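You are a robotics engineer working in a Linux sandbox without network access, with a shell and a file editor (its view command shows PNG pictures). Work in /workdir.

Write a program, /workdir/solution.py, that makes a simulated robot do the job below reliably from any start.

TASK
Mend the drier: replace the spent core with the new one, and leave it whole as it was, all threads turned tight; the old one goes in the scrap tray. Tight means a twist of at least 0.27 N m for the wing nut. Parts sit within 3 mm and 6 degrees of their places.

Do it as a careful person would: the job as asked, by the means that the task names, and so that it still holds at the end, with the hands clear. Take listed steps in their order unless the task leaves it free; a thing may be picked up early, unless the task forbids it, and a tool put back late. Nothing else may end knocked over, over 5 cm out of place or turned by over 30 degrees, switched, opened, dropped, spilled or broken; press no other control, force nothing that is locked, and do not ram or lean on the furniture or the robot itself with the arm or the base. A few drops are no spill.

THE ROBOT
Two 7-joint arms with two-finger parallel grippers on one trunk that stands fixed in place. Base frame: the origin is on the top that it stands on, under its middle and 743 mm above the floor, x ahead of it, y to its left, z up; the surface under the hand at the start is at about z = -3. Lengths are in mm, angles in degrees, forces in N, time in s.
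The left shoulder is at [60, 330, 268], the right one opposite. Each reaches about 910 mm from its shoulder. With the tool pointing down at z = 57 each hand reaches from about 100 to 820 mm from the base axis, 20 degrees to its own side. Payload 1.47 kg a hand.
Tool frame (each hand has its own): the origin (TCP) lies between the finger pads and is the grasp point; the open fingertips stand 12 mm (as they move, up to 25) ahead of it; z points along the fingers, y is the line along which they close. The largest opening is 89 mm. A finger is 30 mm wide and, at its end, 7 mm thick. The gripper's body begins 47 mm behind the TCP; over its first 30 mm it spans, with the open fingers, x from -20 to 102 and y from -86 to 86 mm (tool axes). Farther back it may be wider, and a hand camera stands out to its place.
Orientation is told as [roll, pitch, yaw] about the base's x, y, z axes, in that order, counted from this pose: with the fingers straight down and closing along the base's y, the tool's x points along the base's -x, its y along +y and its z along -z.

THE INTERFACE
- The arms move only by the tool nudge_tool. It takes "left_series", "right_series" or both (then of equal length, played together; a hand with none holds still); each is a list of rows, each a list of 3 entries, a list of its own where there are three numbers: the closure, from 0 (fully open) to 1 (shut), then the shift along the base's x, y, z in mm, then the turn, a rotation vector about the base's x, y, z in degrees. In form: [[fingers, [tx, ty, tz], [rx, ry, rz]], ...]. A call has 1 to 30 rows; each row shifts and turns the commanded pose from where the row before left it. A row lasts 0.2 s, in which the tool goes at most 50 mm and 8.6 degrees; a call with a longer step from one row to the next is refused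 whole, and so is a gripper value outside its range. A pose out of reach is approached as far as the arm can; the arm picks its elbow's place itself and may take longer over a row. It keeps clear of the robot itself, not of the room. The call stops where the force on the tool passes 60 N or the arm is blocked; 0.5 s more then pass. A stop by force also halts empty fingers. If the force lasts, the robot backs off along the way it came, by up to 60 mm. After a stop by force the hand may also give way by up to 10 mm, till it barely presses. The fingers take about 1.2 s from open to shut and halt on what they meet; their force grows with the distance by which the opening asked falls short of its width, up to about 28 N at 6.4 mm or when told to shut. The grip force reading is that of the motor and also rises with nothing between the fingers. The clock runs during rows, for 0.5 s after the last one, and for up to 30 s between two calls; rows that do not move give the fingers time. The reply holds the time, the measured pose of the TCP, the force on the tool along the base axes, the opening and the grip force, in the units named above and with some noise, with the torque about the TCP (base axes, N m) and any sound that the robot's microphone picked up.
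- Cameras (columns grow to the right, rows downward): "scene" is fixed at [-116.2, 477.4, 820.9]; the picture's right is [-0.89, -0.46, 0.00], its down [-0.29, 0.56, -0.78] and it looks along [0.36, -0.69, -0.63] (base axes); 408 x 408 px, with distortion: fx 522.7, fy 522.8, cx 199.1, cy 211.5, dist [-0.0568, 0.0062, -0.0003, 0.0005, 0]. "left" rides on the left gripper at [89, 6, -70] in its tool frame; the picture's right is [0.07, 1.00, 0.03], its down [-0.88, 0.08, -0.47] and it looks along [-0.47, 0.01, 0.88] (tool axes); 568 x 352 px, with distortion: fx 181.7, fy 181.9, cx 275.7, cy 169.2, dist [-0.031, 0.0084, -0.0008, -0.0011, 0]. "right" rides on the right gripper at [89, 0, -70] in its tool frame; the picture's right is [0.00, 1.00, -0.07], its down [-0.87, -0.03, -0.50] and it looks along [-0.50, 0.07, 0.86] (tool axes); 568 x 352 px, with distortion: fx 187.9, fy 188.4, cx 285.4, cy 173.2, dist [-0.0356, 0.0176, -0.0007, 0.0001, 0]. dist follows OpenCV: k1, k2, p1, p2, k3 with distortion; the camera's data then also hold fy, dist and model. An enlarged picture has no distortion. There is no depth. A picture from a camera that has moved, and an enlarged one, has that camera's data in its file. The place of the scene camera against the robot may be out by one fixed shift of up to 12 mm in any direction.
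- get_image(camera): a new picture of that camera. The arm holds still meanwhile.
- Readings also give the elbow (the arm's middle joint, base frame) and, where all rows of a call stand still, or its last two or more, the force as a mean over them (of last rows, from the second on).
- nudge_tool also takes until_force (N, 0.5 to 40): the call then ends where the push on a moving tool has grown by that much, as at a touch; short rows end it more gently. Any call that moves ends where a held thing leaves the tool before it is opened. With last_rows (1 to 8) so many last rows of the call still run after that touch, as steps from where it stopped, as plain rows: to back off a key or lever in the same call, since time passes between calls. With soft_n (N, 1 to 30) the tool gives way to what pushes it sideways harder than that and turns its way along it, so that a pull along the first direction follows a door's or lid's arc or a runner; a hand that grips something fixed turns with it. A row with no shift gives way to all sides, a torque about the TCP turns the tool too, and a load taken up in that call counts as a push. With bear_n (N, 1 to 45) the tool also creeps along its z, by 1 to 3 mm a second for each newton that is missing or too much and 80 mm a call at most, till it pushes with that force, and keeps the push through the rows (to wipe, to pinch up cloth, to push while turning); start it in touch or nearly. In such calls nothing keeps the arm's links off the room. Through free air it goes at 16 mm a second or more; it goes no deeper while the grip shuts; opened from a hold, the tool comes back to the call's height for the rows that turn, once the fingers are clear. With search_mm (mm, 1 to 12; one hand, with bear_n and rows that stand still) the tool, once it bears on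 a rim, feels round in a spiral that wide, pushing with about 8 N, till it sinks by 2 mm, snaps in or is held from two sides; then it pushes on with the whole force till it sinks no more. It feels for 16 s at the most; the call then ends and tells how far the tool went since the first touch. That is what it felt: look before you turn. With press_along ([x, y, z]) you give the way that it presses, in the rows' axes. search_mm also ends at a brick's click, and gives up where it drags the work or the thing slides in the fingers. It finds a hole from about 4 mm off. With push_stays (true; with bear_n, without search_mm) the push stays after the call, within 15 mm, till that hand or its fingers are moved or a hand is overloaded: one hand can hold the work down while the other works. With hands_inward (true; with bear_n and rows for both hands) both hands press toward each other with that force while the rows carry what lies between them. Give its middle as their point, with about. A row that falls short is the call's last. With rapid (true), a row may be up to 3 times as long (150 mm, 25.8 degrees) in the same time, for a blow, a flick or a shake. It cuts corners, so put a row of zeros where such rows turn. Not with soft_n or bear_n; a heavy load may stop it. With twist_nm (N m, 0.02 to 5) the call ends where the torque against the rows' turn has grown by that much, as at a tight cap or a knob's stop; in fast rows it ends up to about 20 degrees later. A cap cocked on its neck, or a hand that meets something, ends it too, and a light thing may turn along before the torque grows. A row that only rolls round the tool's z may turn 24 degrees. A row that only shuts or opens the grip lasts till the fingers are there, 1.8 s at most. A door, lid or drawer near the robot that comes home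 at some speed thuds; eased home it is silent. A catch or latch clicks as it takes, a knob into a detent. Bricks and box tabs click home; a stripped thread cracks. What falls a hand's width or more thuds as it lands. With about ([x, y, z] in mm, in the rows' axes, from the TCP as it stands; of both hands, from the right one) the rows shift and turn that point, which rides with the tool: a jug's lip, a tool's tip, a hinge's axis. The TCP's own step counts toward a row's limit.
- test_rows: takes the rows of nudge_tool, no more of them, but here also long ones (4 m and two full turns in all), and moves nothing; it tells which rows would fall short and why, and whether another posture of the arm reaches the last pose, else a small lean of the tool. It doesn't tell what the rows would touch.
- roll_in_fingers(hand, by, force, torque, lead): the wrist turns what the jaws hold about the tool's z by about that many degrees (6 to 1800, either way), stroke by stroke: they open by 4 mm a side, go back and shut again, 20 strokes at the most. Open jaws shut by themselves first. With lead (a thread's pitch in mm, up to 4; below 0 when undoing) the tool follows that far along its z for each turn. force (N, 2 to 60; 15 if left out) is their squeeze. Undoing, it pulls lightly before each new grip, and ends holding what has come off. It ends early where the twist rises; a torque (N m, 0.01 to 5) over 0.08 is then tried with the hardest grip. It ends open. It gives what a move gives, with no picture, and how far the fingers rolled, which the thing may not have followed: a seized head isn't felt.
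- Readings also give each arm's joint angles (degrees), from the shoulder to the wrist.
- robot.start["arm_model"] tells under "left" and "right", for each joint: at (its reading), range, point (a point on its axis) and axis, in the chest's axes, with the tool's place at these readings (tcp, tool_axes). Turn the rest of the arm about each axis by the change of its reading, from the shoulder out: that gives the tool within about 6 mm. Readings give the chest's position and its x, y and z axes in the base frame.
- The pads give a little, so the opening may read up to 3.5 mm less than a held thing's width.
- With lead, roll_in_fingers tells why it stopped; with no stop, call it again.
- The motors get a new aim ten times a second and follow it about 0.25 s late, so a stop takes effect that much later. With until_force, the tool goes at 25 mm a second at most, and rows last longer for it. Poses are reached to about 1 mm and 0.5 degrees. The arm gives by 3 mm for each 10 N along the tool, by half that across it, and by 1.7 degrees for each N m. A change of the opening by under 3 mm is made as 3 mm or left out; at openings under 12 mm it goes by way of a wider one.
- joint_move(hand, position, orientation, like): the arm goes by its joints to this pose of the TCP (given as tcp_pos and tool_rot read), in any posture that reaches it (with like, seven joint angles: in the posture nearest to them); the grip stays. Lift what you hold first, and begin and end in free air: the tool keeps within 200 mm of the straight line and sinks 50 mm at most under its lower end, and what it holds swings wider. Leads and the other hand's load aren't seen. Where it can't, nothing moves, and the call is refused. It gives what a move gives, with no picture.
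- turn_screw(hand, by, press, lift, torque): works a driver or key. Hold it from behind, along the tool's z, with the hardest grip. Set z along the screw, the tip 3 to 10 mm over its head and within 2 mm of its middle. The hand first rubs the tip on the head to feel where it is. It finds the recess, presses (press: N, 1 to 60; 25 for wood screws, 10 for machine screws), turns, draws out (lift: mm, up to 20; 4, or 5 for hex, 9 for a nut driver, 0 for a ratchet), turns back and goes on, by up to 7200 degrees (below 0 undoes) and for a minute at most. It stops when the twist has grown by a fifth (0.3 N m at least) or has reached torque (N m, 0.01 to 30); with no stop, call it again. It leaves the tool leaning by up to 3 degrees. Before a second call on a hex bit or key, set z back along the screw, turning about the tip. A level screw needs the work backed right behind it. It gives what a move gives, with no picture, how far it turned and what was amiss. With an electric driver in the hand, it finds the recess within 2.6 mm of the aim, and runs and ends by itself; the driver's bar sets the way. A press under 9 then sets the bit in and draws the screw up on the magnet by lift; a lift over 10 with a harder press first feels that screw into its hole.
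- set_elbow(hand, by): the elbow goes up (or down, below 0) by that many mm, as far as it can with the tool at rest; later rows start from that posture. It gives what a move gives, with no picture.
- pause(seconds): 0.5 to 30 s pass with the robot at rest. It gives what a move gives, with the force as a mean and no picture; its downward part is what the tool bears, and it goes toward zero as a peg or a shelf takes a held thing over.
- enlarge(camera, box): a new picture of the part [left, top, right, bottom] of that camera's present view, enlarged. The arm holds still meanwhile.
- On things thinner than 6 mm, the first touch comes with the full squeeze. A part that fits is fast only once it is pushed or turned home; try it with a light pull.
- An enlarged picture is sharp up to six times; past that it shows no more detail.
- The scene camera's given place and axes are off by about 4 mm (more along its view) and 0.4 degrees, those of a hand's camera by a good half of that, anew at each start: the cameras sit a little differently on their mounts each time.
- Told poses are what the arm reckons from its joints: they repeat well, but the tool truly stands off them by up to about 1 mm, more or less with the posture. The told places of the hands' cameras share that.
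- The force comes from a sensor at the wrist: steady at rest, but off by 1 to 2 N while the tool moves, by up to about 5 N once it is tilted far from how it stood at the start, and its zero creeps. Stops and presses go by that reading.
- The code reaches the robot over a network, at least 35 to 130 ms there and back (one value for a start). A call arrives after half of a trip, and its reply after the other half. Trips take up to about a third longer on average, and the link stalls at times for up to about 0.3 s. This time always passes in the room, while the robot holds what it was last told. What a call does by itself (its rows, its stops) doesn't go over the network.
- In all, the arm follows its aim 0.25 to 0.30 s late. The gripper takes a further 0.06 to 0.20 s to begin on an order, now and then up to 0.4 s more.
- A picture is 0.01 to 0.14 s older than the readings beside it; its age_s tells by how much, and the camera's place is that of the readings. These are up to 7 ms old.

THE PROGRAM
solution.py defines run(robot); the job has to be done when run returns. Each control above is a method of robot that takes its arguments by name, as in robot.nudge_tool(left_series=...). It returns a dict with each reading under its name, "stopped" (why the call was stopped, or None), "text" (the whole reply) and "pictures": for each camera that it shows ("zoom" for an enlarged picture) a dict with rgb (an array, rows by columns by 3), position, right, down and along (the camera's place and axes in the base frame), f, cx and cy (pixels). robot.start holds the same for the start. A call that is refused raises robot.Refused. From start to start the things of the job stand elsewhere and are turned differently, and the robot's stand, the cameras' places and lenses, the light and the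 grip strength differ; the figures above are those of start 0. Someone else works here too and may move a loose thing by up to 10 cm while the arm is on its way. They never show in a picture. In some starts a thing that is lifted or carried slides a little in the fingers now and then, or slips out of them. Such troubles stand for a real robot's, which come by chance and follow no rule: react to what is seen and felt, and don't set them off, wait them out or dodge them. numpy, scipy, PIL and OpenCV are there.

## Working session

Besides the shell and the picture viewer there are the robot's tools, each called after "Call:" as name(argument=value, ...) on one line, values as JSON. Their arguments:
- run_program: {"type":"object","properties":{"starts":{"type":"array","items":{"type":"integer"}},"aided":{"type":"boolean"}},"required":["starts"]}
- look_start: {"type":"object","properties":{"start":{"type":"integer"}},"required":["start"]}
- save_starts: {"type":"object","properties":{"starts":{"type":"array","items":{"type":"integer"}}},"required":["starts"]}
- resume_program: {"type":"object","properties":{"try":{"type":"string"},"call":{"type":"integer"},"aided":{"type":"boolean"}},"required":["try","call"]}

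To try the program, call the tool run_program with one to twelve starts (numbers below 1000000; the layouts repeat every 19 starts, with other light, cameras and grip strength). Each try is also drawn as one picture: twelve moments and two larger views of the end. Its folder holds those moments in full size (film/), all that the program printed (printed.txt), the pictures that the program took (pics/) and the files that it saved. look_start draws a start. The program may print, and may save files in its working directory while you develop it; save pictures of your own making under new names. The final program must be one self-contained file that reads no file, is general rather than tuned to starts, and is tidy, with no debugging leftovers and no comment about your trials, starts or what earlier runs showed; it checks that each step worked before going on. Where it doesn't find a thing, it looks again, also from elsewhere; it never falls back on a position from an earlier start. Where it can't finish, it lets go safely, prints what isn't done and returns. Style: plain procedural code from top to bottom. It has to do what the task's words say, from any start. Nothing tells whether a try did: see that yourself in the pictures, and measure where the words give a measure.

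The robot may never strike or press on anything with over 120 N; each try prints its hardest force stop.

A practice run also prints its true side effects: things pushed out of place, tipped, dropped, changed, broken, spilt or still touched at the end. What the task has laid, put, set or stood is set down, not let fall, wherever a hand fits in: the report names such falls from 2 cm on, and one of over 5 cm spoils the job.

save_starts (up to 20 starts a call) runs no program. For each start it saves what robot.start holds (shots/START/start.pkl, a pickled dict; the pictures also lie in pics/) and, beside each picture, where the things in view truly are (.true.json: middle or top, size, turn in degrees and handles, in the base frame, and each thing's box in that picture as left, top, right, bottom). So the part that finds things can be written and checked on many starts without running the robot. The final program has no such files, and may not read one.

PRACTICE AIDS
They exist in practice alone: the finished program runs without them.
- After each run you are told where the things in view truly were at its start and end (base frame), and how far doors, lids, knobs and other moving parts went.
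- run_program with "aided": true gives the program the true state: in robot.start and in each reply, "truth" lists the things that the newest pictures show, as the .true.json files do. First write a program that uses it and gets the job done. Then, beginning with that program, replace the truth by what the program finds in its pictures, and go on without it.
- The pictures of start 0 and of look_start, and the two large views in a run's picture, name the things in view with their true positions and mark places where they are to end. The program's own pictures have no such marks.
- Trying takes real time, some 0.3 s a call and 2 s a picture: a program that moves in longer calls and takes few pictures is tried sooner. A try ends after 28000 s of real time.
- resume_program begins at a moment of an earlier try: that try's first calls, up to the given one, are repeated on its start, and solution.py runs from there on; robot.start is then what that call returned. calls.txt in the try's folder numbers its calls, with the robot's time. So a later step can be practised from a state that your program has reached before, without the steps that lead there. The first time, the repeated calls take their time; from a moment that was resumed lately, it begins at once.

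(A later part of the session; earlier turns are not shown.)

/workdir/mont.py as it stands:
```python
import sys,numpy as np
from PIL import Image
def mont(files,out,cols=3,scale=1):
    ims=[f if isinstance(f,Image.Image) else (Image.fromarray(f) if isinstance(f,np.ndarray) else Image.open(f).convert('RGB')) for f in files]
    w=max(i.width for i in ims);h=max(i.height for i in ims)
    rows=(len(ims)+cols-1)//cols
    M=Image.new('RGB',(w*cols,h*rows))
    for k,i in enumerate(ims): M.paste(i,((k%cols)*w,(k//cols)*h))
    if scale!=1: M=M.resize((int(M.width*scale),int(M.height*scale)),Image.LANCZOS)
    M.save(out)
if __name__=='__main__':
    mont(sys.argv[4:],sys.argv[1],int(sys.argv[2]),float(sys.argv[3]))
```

View /tmp/m.png

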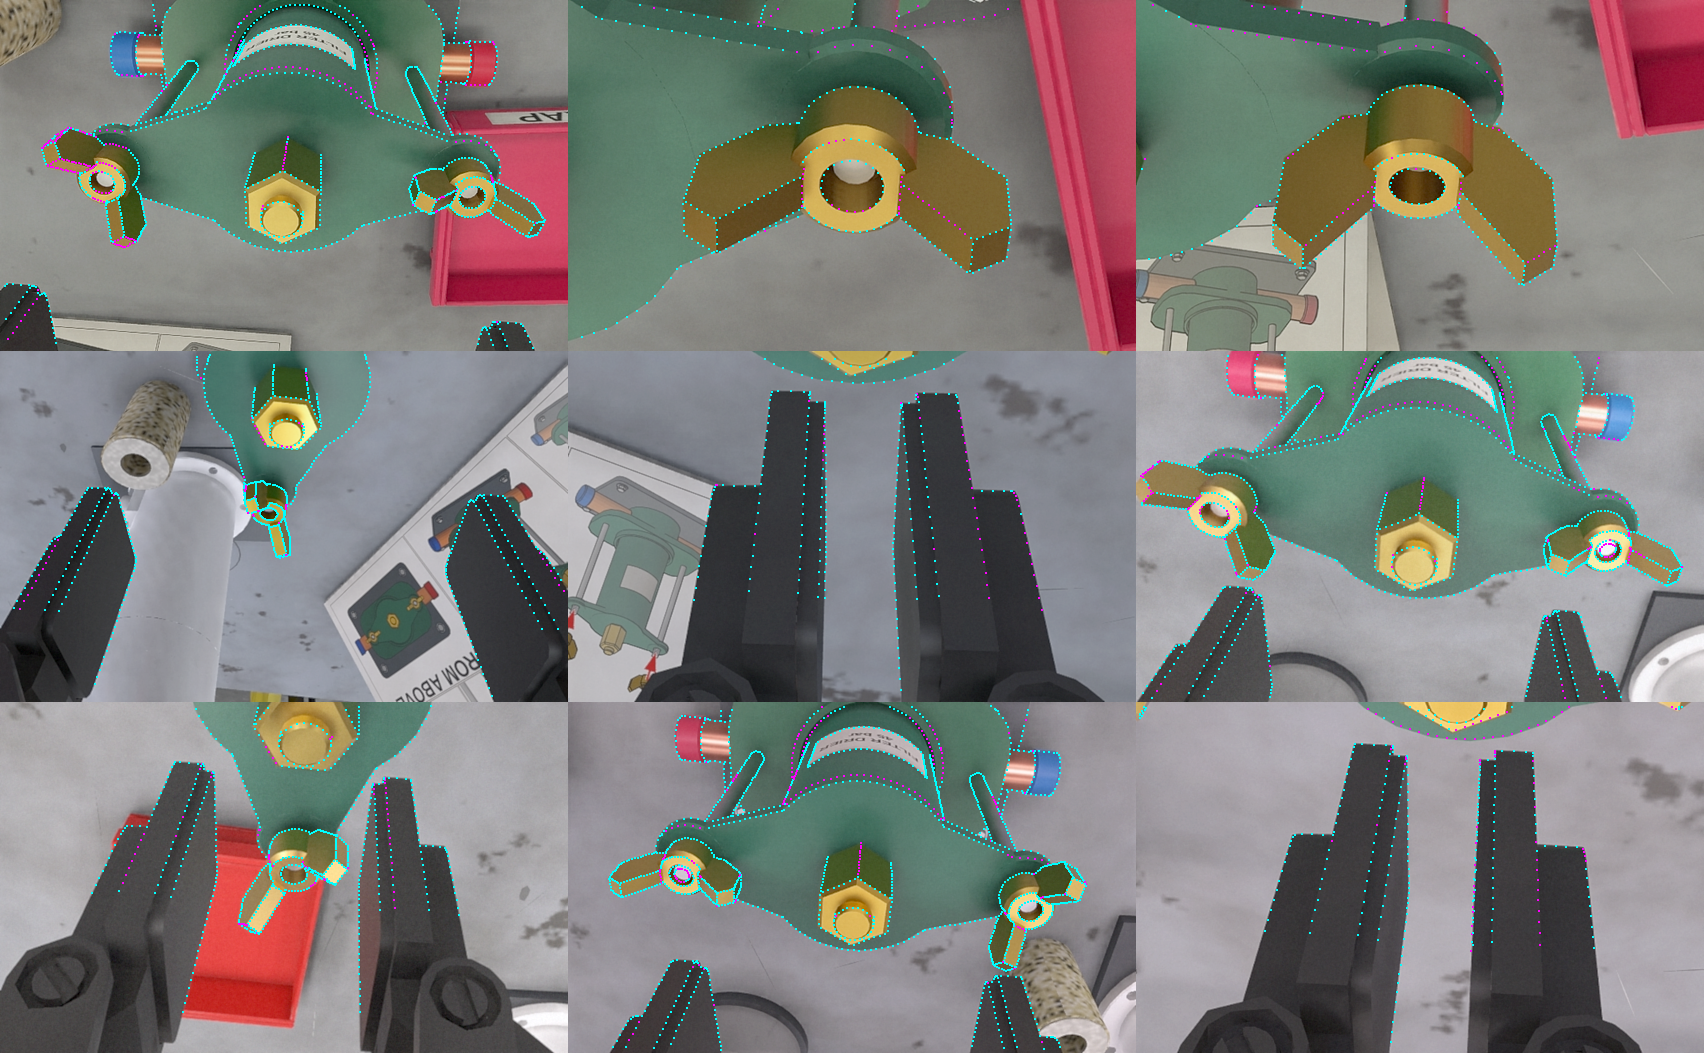

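```bash
cd /workdir && ls . dev src runs shots && cat dev/fitlib.py
```

```text
.:
dev
mont.py
pics
runs
shots
solution.py
src
start0

dev:
P2.pkl
dims.json
e1.py
e2.py
e3.py
e4.py
e5.py
e6.py
e7.py
e8.py
f1.py
f2.py
fitlib.py
kin.py
shapes.py
xlib.py

runs:
002_start5
003_start0
004_start0
005_start0
006_start0
007_start0
008_start0
010_start10
010_start1004
010_start11
010_start3
011_start13

shots:
0
1
10
1000
1001
1002
1003
1004
11
12
13
14
15
16
17
18
19
2
20
22
29
3
34
38
39
4
41
48
5
53
57
58
6
67
7
76
8
86
9

src:
import numpy as np, cv2, pickle, sys, json
from scipy.spatial import ConvexHull
from scipy.spatial.transform import Rotation as Ro
sys.path.insert(0,'/workdir')
from mont import mont
R0=np.diag([-1.,1,-1])
def frame(p=(0,0,0),r=(0,0,0)):
    T=np.eye(4);T[:3,:3]=Ro.from_rotvec(r,degrees=True).as_matrix();T[:3,3]=p;return T
inv=np.linalg.inv
def ap(T,P): return P@T[:3,:3].T+T[:3,3]
def circle(r,z=0,x=0,y=0,n=32,ph=0):
    a=np.arange(n)*2*np.pi/n+ph;return np.c_[x+r*np.cos(a),y+r*np.sin(a),np.full(n,float(z))]
def lathe(prof,x=0,y=0,n=32,ph=0): return np.vstack([circle(r,z,x,y,n,ph) for r,z in prof])
def box(x,y,z): return np.array([[a,b,c] for a in x for b in y for c in z],float)
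def slab(hx,hy,r,z0,z1,n=20):
    return np.vstack([lathe([(r,z0),(r,z1)],a*(hx-r),b*(hy-r),n) for a in(-1,1) for b in(-1,1)])
class Shape:
    """fn(params)-> solids, hidden solids, lines[(pts, normal(s))]"""
    def __init__(s,fn,P,sp):
        s.fn=fn;so,hid,lines=fn(P);s.V=s.verts(P);E=[];o=0;s.planes=[]
        for k,v in enumerate(so):
            h=ConvexHull(v);n=h.equations[:,:3];s.planes.append(np.unique(h.equations.round(5),axis=0))
            for i,nb in enumerate(h.neighbors):
                for m,j in enumerate(nb):
                    if j>i and n[i]@n[j]<0.9999:
                        a,b=np.delete(h.simplices[i],m);E.append((a+o,b+o,n[i],n[j],n[i]@n[j]<0.92,k))
            o+=len(v)
        for v in hid: s.planes.append(np.unique(ConvexHull(v).equations.round(5),axis=0))
        for v,n in lines:
            n=np.broadcast_to(n,v.shape)
            for i in range(len(v)-1): E.append((o+i,o+i+1,n[i],n[i],True,-1))
            o+=len(v)
        L=[]
        for a,b,n1,n2,c,k in E:
            l=np.linalg.norm(s.V[a]-s.V[b]);m=max(1,int(round(l/sp)))
            for t in (np.arange(m)+.5)/m: L.append((a,b,t,*n1,*n2,c,k,min(1,l/m/sp)))
        L=np.array(L);p=s.V[L[:,0].astype(int)]*(1-L[:,2:3])+s.V[L[:,1].astype(int)]*L[:,2:3];keep=np.ones(len(L),bool)
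        for k,pl in enumerate(s.planes): keep&=(L[:,10]==k)|(L[:,10]<0)|((p@pl[:,:3].T+pl[:,3]).max(1)>0.1)
        L=L[keep];s.a=L[:,0].astype(int);s.b=L[:,1].astype(int);s.t=L[:,2:3];s.n1=L[:,3:6];s.n2=L[:,6:9];s.c=L[:,9]>0;s.own=L[:,10];s.w=L[:,11]
    def verts(s,P):
        so,hid,lines=s.fn(P);return np.vstack(so+[v for v,n in lines])
    def pts(s,V,i): return V[s.a[i]]*(1-s.t[i])+V[s.b[i]]*s.t[i]
def blocked(p,eye,planes):
    out=np.zeros(len(p),bool);d=eye-p;d/=np.linalg.norm(d,axis=1)[:,None]
    for pl in planes:
        a=p@pl[:,:3].T+pl[:,3]+0.05;b=d@pl[:,:3].T;t=-a/np.where(abs(b)<1e-9,1e-9,b)
        lo=np.where(b<0,t,0.6).max(1);hi=np.where(b>=0,t,np.linalg.norm(eye-p,axis=1)[:,None]).min(1);out|=hi>lo
    return out
def proj(c,P):
    x=P[:,0]/P[:,2];y=P[:,1]/P[:,2]
    if 'dist' in c:
        k1,k2,p1,p2,k3=c['dist'];r2=x*x+y*y;g=1+k1*r2+k2*r2*r2
        x,y=x*g+2*p1*x*y+p2*(r2+2*x*x),y*g+p1*(r2+2*y*y)+2*p2*x*y
    return np.c_[c['cx']+c['f']*x,c['cy']+c.get('fy',c['f'])*y]+OFF[0]
OFF=[0.0]
def load(f):
    v=pickle.load(open(f,'rb'));C=np.eye(4);C[:3,:3]=Ro.from_matrix(np.c_[v['right'],v['down'],v['along']]).as_matrix();C[:3,3]=v['position'];v['C']=C
    st=v['state'];T=np.eye(4);T[:3,:3]=Ro.from_euler('xyz',st['left_tool_rot'],degrees=True).as_matrix()@R0;T[:3,3]=st['left_tcp_pos'];v['T']=T;v['w']=st['left_gripper_width']
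    v['im']=cv2.GaussianBlur(v['rgb'].astype(np.float32),(0,0),0.8);v['name']=f;return v
def visible(v,bodies):
    out=[]
    for sh,M in bodies:
        i=np.arange(len(sh.a));p=sh.pts(sh.V,i);eye=inv(M)[:3,3];d=eye-p
        f1=(d*sh.n1).sum(1)>0;f2=(d*sh.n2).sum(1)>0;i=i[(f1!=f2)|(sh.c&f1&f2)]
        q=ap(M,p[i]);u=proj(v,q);H,W=v['im'].shape[:2];k=(q[:,2]>10)&(u[:,0]>3)&(u[:,0]<W-4)&(u[:,1]>3)&(u[:,1]<H-4);i=i[k];q=q[k]
        for s2,M2 in bodies:
            if len(i): I=inv(M2);k=~blocked(ap(I,q),I[:3,3],s2.planes);i=i[k];q=q[k]
        out.append(i)
    return out
def match(v,u,n,reach):
    o=np.arange(-reach-1,reach+1.1,0.5,dtype=np.float32);t=np.c_[-n[:,1],n[:,0]];pr=0
    for k in(-3,-1.5,0,1.5,3):
        g=(u[:,None]+t[:,None]*k+n[:,None]*o[None,:,None]).astype(np.float32)
        pr=pr+cv2.remap(v['im'],g[...,0],g[...,1],cv2.INTER_LINEAR,borderMode=cv2.BORDER_REPLICATE)/5
    g=np.linalg.norm(pr[:,2:]-pr[:,:-2],axis=2);o=o[2:-2];m=g[:,1:-1];pk=(m>=g[:,2:])&(m>g[:,:-2])
    sc=pk*m/(m+10)*np.exp(-(o/reach)**2*1.0);j=sc.argmax(1);r=np.arange(len(u))
    a,b,c=g[r,j],g[r,j+1],g[r,j+2];d=o[j]+0.5*np.clip(0.5*(a-c)/np.minimum(a-2*b+c,-1e-6),-.5,.5)
    return u+n*d[:,None],pk[r,j]*b*b/(b*b+36)
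def solve(views,scene,P,free,reaches=(12,8,5,3,2,2),sig=None,verbose=True):
    """scene(P,view)-> [(key,fn,spacing,pose in camera)]"""
    for reach in reaches:
        cache={};obs=[]
        for v in views:
            B=scene(P,v)
            for k,fn,sp,M in B:
                if k not in cache: cache[k]=Shape(fn,P,sp)
            vis=visible(v,[(cache[k],M) for k,fn,sp,M in B]);o=[];v['draw']=[]
            for (k,fn,sp,M),i in zip(B,vis):
                sh=cache[k]
                if len(i)==0: o.append(None);continue
                p=sh.pts(sh.V,i);t=sh.V[sh.b[i]]-sh.V[sh.a[i]];t/=np.linalg.norm(t,axis=1)[:,None];u=proj(v,ap(M,p));d=proj(v,ap(M,p+0.05*t))-u;d/=np.linalg.norm(d,axis=1)[:,None]+1e-9
                n=np.c_[-d[:,1],d[:,0]];m,w=match(v,u,n,reach);o.append((i,n,m,w*sh.w[i]));v['draw'].append((u,m,w))
            obs.append(o)
        if not free: return P
        def res(P):
            V={};R=[]
            for v,o in zip(views,obs):
                for (k,fn,sp,M),x in zip(scene(P,v),o):
                    if x is None: continue
                    if k not in V: V[k]=cache[k].verts(P)
                    R.append(((proj(v,ap(M,cache[k].pts(V[k],x[0])))-x[2])*x[1]).sum(1))
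            return np.concatenate(R)
        w0=np.concatenate([x[3] for o in obs for x in o if x is not None]);r=res(P)
        J=np.array([(res({**P,k:P[k]+1e-3})-r)/1e-3 for k in free]).T;dx=np.zeros(len(free))
        for _ in range(6):
            e=r+J@dx;w=w0/(1+(e/(reach/4))**2)**2;H=J.T@(J*w[:,None])+np.eye(len(free))*2;dx=-np.linalg.solve(H,J.T@(w*r))
        for k,d in zip(free,dx): P[k]+=d
        if verbose: print('reach',reach,'n',len(r),'med',np.median(abs(e[w0>.3])).round(3),'inl',((abs(e)<1)&(w0>.2)).mean().round(2),'step',abs(dx).max().round(2),flush=True)
    return P
def draw(v,z=1):
    im=cv2.resize((255*(v['rgb']/255.)**0.7).astype(np.uint8),None,fx=z,fy=z,interpolation=cv2.INTER_CUBIC)
    for u,m,w in v['draw']:
        for a,b,c in zip(u,m,w):
            ok=c>.2 and np.linalg.norm(a-b)<1.2;x,y=np.round((a+.5)*z-.5).astype(int);im[y:y+2,x:x+2]=(0,255,255) if ok else (255,0,255)
    return im
```

```bash
cd /workdir && cat dev/shapes.py dev/dims.json && cat dev/xlib.py
```

```text
from fitlib import *
import os
def loop(c): return np.vstack([c,c[:1]])
UP=np.array([0,0,1.])
D=dict(n_rb=8.3,n_r=8.4,n_sh=11,n_rt=6.7,n_h=13,n_b=3.9,n_t=2.4,n_z0=2,n_x1=15,n_z1=6,n_x2=21,n_z2=17,n_x3=20,n_z3=24,n_x4=16,n_z4=26,n_z5=13,
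 s_r=33.5,s_f0=112,s_f1=118.5,s_d=36.5,s_e=62.4,s_er=13,s_y0=26,s_y1=10.5,s_hx=13.6,s_h1=140,s_hx2=12,s_h2=142,s_nr=6,s_n1=146,s_nr2=5.2,s_n2=147,s_ho=4.5,s_l0=45,s_l1=80,s_la=45,
 f_in=-1,f_px=15,f_pz=12,f_pr=2.5,f_y1=1.3,f_y2=6,f_x=16,f_z=12.5,f_r=3,f_rx=8,f_ry=12,f_rz=3,f_top=-26,
 c_r=26.4,c_rt=25,c_ch=1.5,c_h=86,c_b=11,
 p_r=26,p_z0=9,p_z1=13,p_ro=14,p_ri=11.4,p_top=33,p_pitch=4.5,
 b_px=95,b_py=60,b_pr=12,b_pz=-38,b_x=82,b_y=45,b_r=25,b_z0=-10,b_z1=0,b_ro=42,b_ri=37,b_rz=6,b_sr=9.5,b_s1=16,b_sr2=7.5,b_s2=19,b_rod=3.6,b_r1=129.5,b_rod2=2.7,b_r2=132,b_e=62.4,b_cr=12.5,b_c0=102,b_c1=118,b_cz=-22,b_pipe=10,b_tab=-43)
if os.path.exists('/workdir/dev/dims.json'): D.update(json.load(open('/workdir/dev/dims.json')))
def savedims(P): json.dump({k:round(P[k],3) for k in D},open('/workdir/dev/dims.json','w'))
def nut(P):
    g=lambda k:P['n_'+k]
    w=[(6.6,g('z0')),(g('x1'),g('z1')),(g('x2'),g('z2')),(g('x3'),g('z3')),(g('x4'),g('z4')),(6.6,g('z5'))]
    return [lathe([(g('rb'),0),(g('r'),g('sh')),(g('rt'),g('h'))],n=24)]+[np.array([(a*x,b*g('t'),z) for x,z in w for b in(-1,1)]) for a in(-1,1)],[],[(loop(circle(g('b'),g('h'),n=24)),UP)]
def shell(P):
    g=lambda k:P['s_'+k];f=(g('f0'),g('f1'))
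    so=[lathe([(g('r'),0),(g('r'),f[0])],n=48),lathe([(g('d'),z) for z in f],n=48),lathe([(g('hx'),f[1]),(g('hx'),g('h1')),(g('hx2'),g('h2'))],n=6,ph=np.pi/6),lathe([(g('nr'),g('h2')),(g('nr'),g('n1')),(g('nr2'),g('n2'))],n=24)]
    li=[]
    for a in(-1,1):
        so+=[lathe([(g('er'),z) for z in f],x=a*g('e')),np.vstack([box([a*24],[-g('y0'),g('y0')],f),box([a*62],[-g('y1'),g('y1')],f)])]
        li.append((loop(circle(g('ho'),f[1],x=a*g('e'),n=24)),UP))
        t=np.radians(np.linspace(-g('la'),g('la'),13));n=np.c_[np.sin(t),a*np.cos(t),0*t];r=n*(g('r')+.3)
        li.append((loop(np.vstack([r+UP*g('l0'),r[::-1]+UP*g('l1')])),loop(np.vstack([n,n[::-1]]))))
    return so,[],li
def finger(P):
    g=lambda k:P['f_'+k]
    def rr(hx,z,r,y0,y1,top):
        h=(z-top)/2;v=slab(hx,h,r,y0,y1);return np.c_[v[:,0],v[:,2],v[:,1]+top+h]
    return [rr(g('px'),g('pz'),g('pr'),g('in'),g('y1'),g('top')),rr(g('x'),g('z'),g('r'),g('y1'),g('y2'),-30),rr(g('rx'),g('rz'),g('rx')-.5,g('y2'),g('ry'),-40)],[box([-17,17],[-1,18],[-60,-24]),np.vstack([box([-10,10],[12],[-60,-25]),box([-10,10],[45],[-75,-45])])],[]
def core(P):
    g=lambda k:P['c_'+k]
    return [lathe([(g('rt'),0),(g('r'),g('ch')),(g('r'),g('h')-g('ch')),(g('rt'),g('h'))],n=40)],[],[(loop(circle(g('b'),g('h'))),UP)]
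def plate(P):
    g=lambda k:P['p_'+k];a=np.linspace(0,2*np.pi,33)
    hl=lambda r:np.c_[r*np.cos(a),-r*np.sin(a),g('top')-g('pitch')*a/2/np.pi]
    return [lathe([(g('r'),g('z0')),(g('r'),g('z1'))],n=48)],[lathe([(14,g('z1')),(14,26)])],[(hl(g('ro')),UP),(hl(g('ri')),UP)]
def base(P):
    g=lambda k:P['b_'+k]
    so=[slab(g('px'),g('py'),g('pr'),g('tab'),g('pz')),slab(g('x'),g('y'),g('r'),g('z0'),g('z1')),lathe([(g('ro'),g('z1')),(g('ro'),g('rz'))],n=48),lathe([(g('sr'),0),(g('sr'),g('s1')),(g('sr2'),g('s2'))])]
    for a in(-1,1):
        so.append(lathe([(g('rod'),0),(g('rod'),g('r1')),(g('rod2'),g('r2'))],x=a*g('e'),n=20))
        for r,x0,x1 in((g('cr'),g('c0'),g('c1')),(g('pipe'),30,g('c0'))):
            v=lathe([(r,a*x0),(r,a*x1)],n=24);so.append(np.c_[v[:,2],v[:,0],v[:,1]+g('cz')])
    return so,[lathe([(36,-38),(36,-10)])],[(loop(circle(g('ri'),g('rz'),n=48)),UP)]
def ahead(w): return np.sqrt(55**2-(35.465-(89-w)/2)**2)-42.04
def fingers(M,w): return [('f',finger,1.5,M@frame(r=(0,0,a))@frame((0,w/2,ahead(w)))) for a in(0,180)]
def Sc(s): return np.diag([s,s,s,1])
def meanT(L):
    T=np.eye(4);T[:3,:3]=Ro.from_matrix([t[:3,:3] for t in L]).mean().as_matrix();T[:3,3]=np.mean([t[:3,3] for t in L],0);return T
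def g6(P,k): return frame([P[k+c] for c in 'xyz'],[P.get(k+c,0) for c in 'ab']+[0])@frame(r=(0,0,P[k+'c']))
def add6(P,k,v,fr='xyzc'):
    for c,x in zip('xyzabc',v): P[k+c]=float(x)
    return [k+c for c in fr]
{"n_rb": 8.968, "n_r": 9.12, "n_sh": 1.579, "n_rt": 7.74, "n_h": 11.791, "n_b": 4.303, "n_t": 2.713, "n_z0": 0.565, "n_x1": 13.203, "n_z1": 2.478, "n_x2": 20.921, "n_z2": 10.809, "n_x3": 20.987, "n_z3": 21.39, "n_x4": 16.119, "n_z4": 24.741, "n_z5": 14.02, "s_r": 35.503, "s_f0": 113.523, "s_f1": 119.472, "s_d": 36.363, "s_e": 62.324, "s_er": 13.735, "s_y0": 24.293, "s_y1": 11.179, "s_hx": 13.619, "s_h1": 145.722, "s_hx2": 13.113, "s_h2": 144.07, "s_nr": 6.461, "s_n1": 152.13, "s_nr2": 6.256, "s_n2": 150.882, "s_ho": 4.756, "s_l0": 48.081, "s_l1": 81.383, "s_la": 43.49, "f_in": -0.013, "f_px": 14.59, "f_pz": 10.573, "f_pr": 2.5, "f_y1": 1.951, "f_y2": 6.887, "f_x": 15.907, "f_z": 11.317, "f_r": 3, "f_rx": 7.775, "f_ry": 13.881, "f_rz": 4.903, "f_top": -26, "c_r": 26.4, "c_rt": 25, "c_ch": 1.5, "c_h": 86, "c_b": 11, "p_r": 26, "p_z0": 9, "p_z1": 13, "p_ro": 14, "p_ri": 11.4, "p_top": 33, "p_pitch": 4.5, "b_px": 92.366, "b_py": 65.311, "b_pr": 13.678, "b_pz": -39.629, "b_x": 77.735, "b_y": 43.257, "b_r": 28.838, "b_z0": -2.866, "b_z1": -0.6, "b_ro": 42, "b_ri": 37, "b_rz": 6, "b_sr": 9.5, "b_s1": 16, "b_sr2": 7.5, "b_s2": 19, "b_rod": 3.915, "b_r1": 129.5, "b_rod2": 2.7, "b_r2": 132, "b_e": 62.282, "b_cr": 12.661, "b_c0": 96.778, "b_c1": 111.44, "b_cz": -22.711, "b_pipe": 11.598, "b_tab": -43}import numpy as np, pickle, cv2
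from PIL import Image
from scipy.spatial.transform import Rotation as Ro
R0=np.diag([-1.,1,-1])
S={}
def init(robot):
    S['robot']=robot; S['r']=robot.start; S['n']=0
    if 'left_tcp_pos' not in robot.start: S['r']=robot.pause(seconds=0.5)
    S['grip']={h:(1.0 if S['r'][h+'_grasp_force']>5 else max(0,1-S['r'][h+'_gripper_width']/89)) for h in('left','right')}
def pos(h): return np.array(S['r'][h+'_tcp_pos'],float)
def rot(h): return Ro.from_euler('xyz',S['r'][h+'_tool_rot'],degrees=True).as_matrix()@R0
def yaw(h): return S['r'][h+'_tool_rot'][2]
def show(h,tag=''):
    r=S['r']
    extra=[l for l in r['text'].split('\n') if not l.startswith(('left','right','chest','clock'))]
    print(tag,'t',r['clock'],r[h+'_tcp_pos'],r[h+'_tool_rot'],'F',r[h+'_contact_force'],'T',r[h+'_ft_torque'],'w',r[h+'_gripper_width'],r[h+'_grasp_force'],'j7',r[h+'_joint angles'][6],[e[:150] for e in extra])
def call(name,**k):
    r=getattr(S['robot'],name)(**k)
    if 'left_tcp_pos' in r: S['r']=r
    return r
def rows(h,rs,**k):
    rs=[[float(a),[float(x) for x in b],[float(x) for x in c]] for a,b,c in rs]
    for i in range(0,len(rs),30):
        r=call('nudge_tool',**{h+'_series':rs[i:i+30]},**k)
        if r['stopped']: break
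    S['grip'][h]=rs[-1][0]
    return r
def move(h,d,turn=(0,0,0),w=None,step=40,astep=8,**k):
    d=np.array(d,float);turn=np.array(turn,float)
    n=int(max(1,np.ceil(np.linalg.norm(d)/step),np.ceil(np.linalg.norm(turn)/astep)))
    g=S['grip'][h] if w is None else 1-w/89
    return rows(h,[[g,d/n,turn/n]]*n,**k)
def goto(h,p,y=None,w=None,**k):
    t=0 if y is None else (y-yaw(h)+180)%360-180
    return move(h,np.array(p)-pos(h),(0,0,t),w,**k)
def grip(h,w): return rows(h,[[1-w/89,[0,0,0],[0,0,0]]])
def proj(c,P):
    P=np.atleast_2d(P)-c['position']
    x=P@c['right']/(P@c['along']);y=P@c['down']/(P@c['along'])
    if 'dist' in c:
        k1,k2,p1,p2,k3=c['dist'];r2=x*x+y*y;g=1+k1*r2+k2*r2*r2
        x,y=x*g+2*p1*x*y+p2*(r2+2*x*x),y*g+p1*(r2+2*y*y)+2*p2*x*y
    return np.c_[c['cx']+c['f']*x,c['cy']+c.get('fy',c['f'])*y]
def save(r,key,name):
    p=dict(r['pictures'][key]);p['truth']=r.get('truth');p['state']={k:v for k,v in S['r'].items() if k not in('pictures','truth')}
    pickle.dump(p,open(name+'.pkl','wb'));Image.fromarray(p['rgb']).save(name+'.png');return p
def snap(h,name): return save(call('get_image',camera=h),h,name)
def zoom(h,c,P,half,name):
    u=proj(c,P)[0];d=(np.array(P)-c['position'])@c['along'];H,W=c['rgb'].shape[:2]
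    hh=min(max(half*c['f']/d,H/12),H/2);hw=hh*W/H
    u=np.clip(u,[hw,hh],[W-hw,H-hh])
    return save(call('enlarge',camera=h,box=[int(u[0]-hw),int(u[1]-hh),int(u[0]+hw),int(u[1]+hh)]),'zoom',name)
def things(t,name): return [x for x in t if x['name']==name and 'centre' in x]
def yawto(h,p,y,w=None):
    cur=(yaw(h)+45)%360-45
    move(h,np.array(p)-pos(h),(0,0,y-cur),w)
def look(h,P,half,name,what=None):
    p=snap(h,name); z=zoom(h,p,P,half,name+'z')
    if what: 
        t=things(p['truth'],what); print('   ',name,[(x['centre'],x['yaw'],x['tilt'],x['foot_top_z']) for x in t]); return t
def spin(h,by,w=None):
    n=int(np.ceil(abs(by)/23)); g=S['grip'][h] if w is None else 1-w/89
    rows(h,[[g,[0,0,0],[0,0,by/n]]]*n)
```

```bash
cd /workdir && cat dev/f2.py && cat dev/e8.py && cat dev/kin.py
```

```text
from shapes import *
P=dict(D);V=[];R='/workdir/runs/'
allfree=[]
def scene(P,v):
    k=v['k'];I=inv(v['C']@g6(P,k+'cam'));s=Sc(P[k+'s']/100);o=[]
    for key,fn,sp,n in v['B']: o.append((key,fn,sp,I@g6(P,n)@s))
    return o+(fingers(inv(MT[k]@g6(P,k+'cam')),v['w']) if FING else [])
MT={}
for k,d,names in [('A','003_start0','z0 z90 z180 z270 v0 v90 v180 v270 nz0 nz1 nz2 nz3')]+[(k,'010_start%d'%s,'z0 z1 z2 z3 v0 v1 v2 v3 f0 f1 f2 f3') for k,s in zip('BCDE',(10,1004,11,3))]:
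    W=[load(R+d+'/%s.pkl'%n) for n in names.split()];T={}
    for v in W:
        for t in v['truth']:
            if 'centre' in t: T[(t['name'],t['centre'][1])]=t
    sh=[t for n,t in T.items() if n[0]=='drier shell'][0];nu=[t for n,t in sorted(T.items()) if n[0]=='wing nut']
    free=add6(P,k+'cam',[0]*6,'xyabc')+add6(P,k+'sh',[*sh['centre'][:2],sh['foot_top_z'][0],0,0,sh['yaw']],'xyc' if k=='A' else 'xyzc')
    for j,n in enumerate(nu): free+=add6(P,k+'n%d'%j,[*n['centre'][:2],n['foot_top_z'][0],0,0,n['yaw']])
    P[k+'s']=sh['size'][0]/1.51
    if k!='A': free.append(k+'s')
    for v in W: v['k']=k;v['B']=[('s',shell,2,k+'sh'),('n',nut,1,k+'n0'),('n',nut,1,k+'n1')]
    MT[k]=meanT([inv(v['T'])@v['C'] for v in W]);FING=0
    solve(W[:4],scene,P,free,(14,10,8,6,4,3),verbose=False)
    for v in W: v['B'].append(('b',base,3,k+'sh'))
    V+=W;allfree+=free+([k+'camz'] if k!='A' else [])
    print(k,sh['centre'],sh['foot_top_z'],sh['size'],[n['foot_top_z'] for n in nu])
FING=1
dims=[k for k in D if k[:2] in('n_','s_','f_') and k not in('f_top','f_pr','f_r')]+'b_px b_py b_pr b_pz b_x b_y b_r b_z0 b_z1 b_cr b_c0 b_c1 b_cz b_pipe b_rod b_e'.split()
solve(V,scene,P,allfree+[k for k in dims if k[0]=='f'],(14,10,8,6),verbose=False)
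solve(V,scene,P,allfree+dims,(6,5,4,4,3,3,3,2,2))
print({k:round(float(x),2) for k,x in P.items() if k in allfree+dims});savedims(P);pickle.dump((P,MT),open('P2.pkl','wb'))
mont([draw(V[i]) for i in (0,8,10,20,23,25,34,37,47)],'/tmp/m.png',3)
def run(robot):
    init(robot); h='left'
    call('joint_move',hand='right',position=[400,-250,520],orientation=[0,-60,90]); show('right')
    goto(h,[400,120,400],0)
    p=snap('right','w')
    for k,(y,w) in enumerate([(0,89),(90,89),(0,52),(0,10),(90,10),(-45,10)]):
        if y: spin(h,y)
        grip(h,w)
        zoom('right',p,pos(h)+[0,0,110],150,'a%d'%k); zoom('right',p,pos(h)+[0,0,35],60,'b%d'%k)
    spin(h,-45); goto(h,[400,-150,450]); 
    for k,(y,w) in enumerate([(0,30),(0,60),(45,30),(45,30)]):
        if y: spin(h,y)
        grip(h,w)
        zoom('right',p,pos(h)+[0,0,3],30,'c%d'%k)
    # tracking
    goto(h,[300,50,300],90)
    for d in ([0,0,0],[.5,0,0],[.5,0,0],[.5,0,0],[0,.5,0],[0,.5,0],[0,-.5,0],[0,0,.5],[0,0,.5],[0,0,.5],[0,0,-.5],[0,0,-.5],[0,0,0],[0,0,0]):
        move(h,d); show(h,str(d))
    r=robot.test_rows(left_series=[[0.5,[0,0,0],[0,0,20]],[0.5,[0,0,-400],[0,0,0]]]); print(r['text'], {k:v for k,v in r.items() if k!='truth'})
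    r=robot.test_rows(left_series=[[0.5,[0,0,0],[0,0,20]]]); print(r['text'], {k:v for k,v in r.items() if k!='truth'})
    for d in ([0,0,1],[0,0,3],[1,0,0],[0,0,10],[20,0,0]):
        try: rows(h,[[0.5,d,[0,0,20]]]); print('ok',d)
        except robot.Refused as e: print(d,e)
import pickle,numpy as np
from scipy.spatial.transform import Rotation as Ro
AM=pickle.load(open('/workdir/shots/0/start.pkl','rb'))['arm_model']
def fk(h,q):
    m=AM[h];R=np.eye(3);t=np.zeros(3);pts=[]
    for a,p,ax,qq in zip(m['at'],m['point'],m['axis'],q):
        p=np.array(p);pts.append(R@p+t+[0,0,268]);r=Ro.from_rotvec(np.radians(qq-a)*np.array(ax)).as_matrix()
        t=R@(p-r@p)+t;R=R@r
    T=R@np.array(m['tool_axes']).T
    return R@np.array(m['tcp'])+t+[0,0,268],Ro.from_matrix(T@np.diag([-1.,1,-1])).as_euler('xyz',degrees=True),np.array(pts)
if __name__=='__main__':
    np.set_printoptions(precision=0,suppress=True)
    for q in ([60.5,-22.9,-21.4,107.2,-8.1,94.2,-139.9],[110,0,-150,120,0,60,-140],[110,0,-150,110,0,70,-140],[110,20,-150,120,10,77,-140],[110,-10,-140,120,-10,52,-140],[100,0,-135,120,0,60,-140]):
        p,e,pts=fk('right',q);print(q,p,e,pts[3],pts[5])
```

```bash
cd /workdir && ls runs/010_start10 runs/007_start0 runs/008_start0 | head -150 && python3 mont.py /tmp/m.png 3 1 runs/010_start{10,1004,11}/sv0.png runs/010_start{10,1004,11}/sv1.png runs/010_start{10,1004,11}/sv2.png runs/010_start{10,1004,11}/sv3.png
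```

```text
runs/007_start0:
b0.pkl
b0.png
b0z.pkl
b0z.png
b1.pkl
b1.png
b1z.pkl
b1z.png
b2.pkl
b2.png
b2z.pkl
b2z.png
b3.pkl
b3.png
b3z.pkl
b3z.png
c0.pkl
c0.png
c0z.pkl
c0z.png
c1.pkl
c1.png
c1z.pkl
c1z.png
c2.pkl
c2.png
c2z.pkl
c2z.png
c3.pkl
c3.png
c3z.pkl
c3z.png
c4.pkl
c4.png
c4z.pkl
c4z.png
calls.txt
film
film.png
nh.pkl
nh.png
nhz.pkl
nhz.png
p0.pkl
p0.png
p0z.pkl
p0z.png
p1.pkl
p1.png
p1z.pkl
p1z.png
p2.pkl
p2.png
p2z.pkl
p2z.png
p3.pkl
p3.png
p3z.pkl
p3z.png
p4.pkl
p4.png
p4z.pkl
p4z.png
pics
printed.txt
s0.pkl
s0.png
s0z.pkl
s0z.png
s1.pkl
s1.png
s1z.pkl
s1z.png
s2.pkl
s2.png
s2z.pkl
s2z.png
s3.pkl
s3.png
s3z.pkl
s3z.png
solution.py

runs/008_start0:
c5.pkl
c5.png
c5z.pkl
c5z.png
c6.pkl
c6.png
c6z.pkl
c6z.png
c7.pkl
c7.png
c7z.pkl
c7z.png
calls.txt
film
film.png
n0.pkl
n0.png
n0z.pkl
n0z.png
n1.pkl
n1.png
n1z.pkl
n1z.png
n2.pkl
n2.png
n2z.pkl
n2z.png
n3.pkl
n3.png
n3z.pkl
n3z.png
n4.pkl
n4.png
n4z.pkl
n4z.png
p5.pkl
p5.png
p5z.pkl
p5z.png
p6.pkl
p6.png
p6z.pkl
p6z.png
pics
printed.txt
s4.pkl
s4.png
s4z.pkl
s4z.png
s5.pkl
s5.png
s5z.pkl
s5z.png
s6.pkl
s6.png
s6z.pkl
s6z.png
solution.py

runs/010_start10:
calls.txt
f0.pkl
f0.png
f1.pkl
f1.png
```

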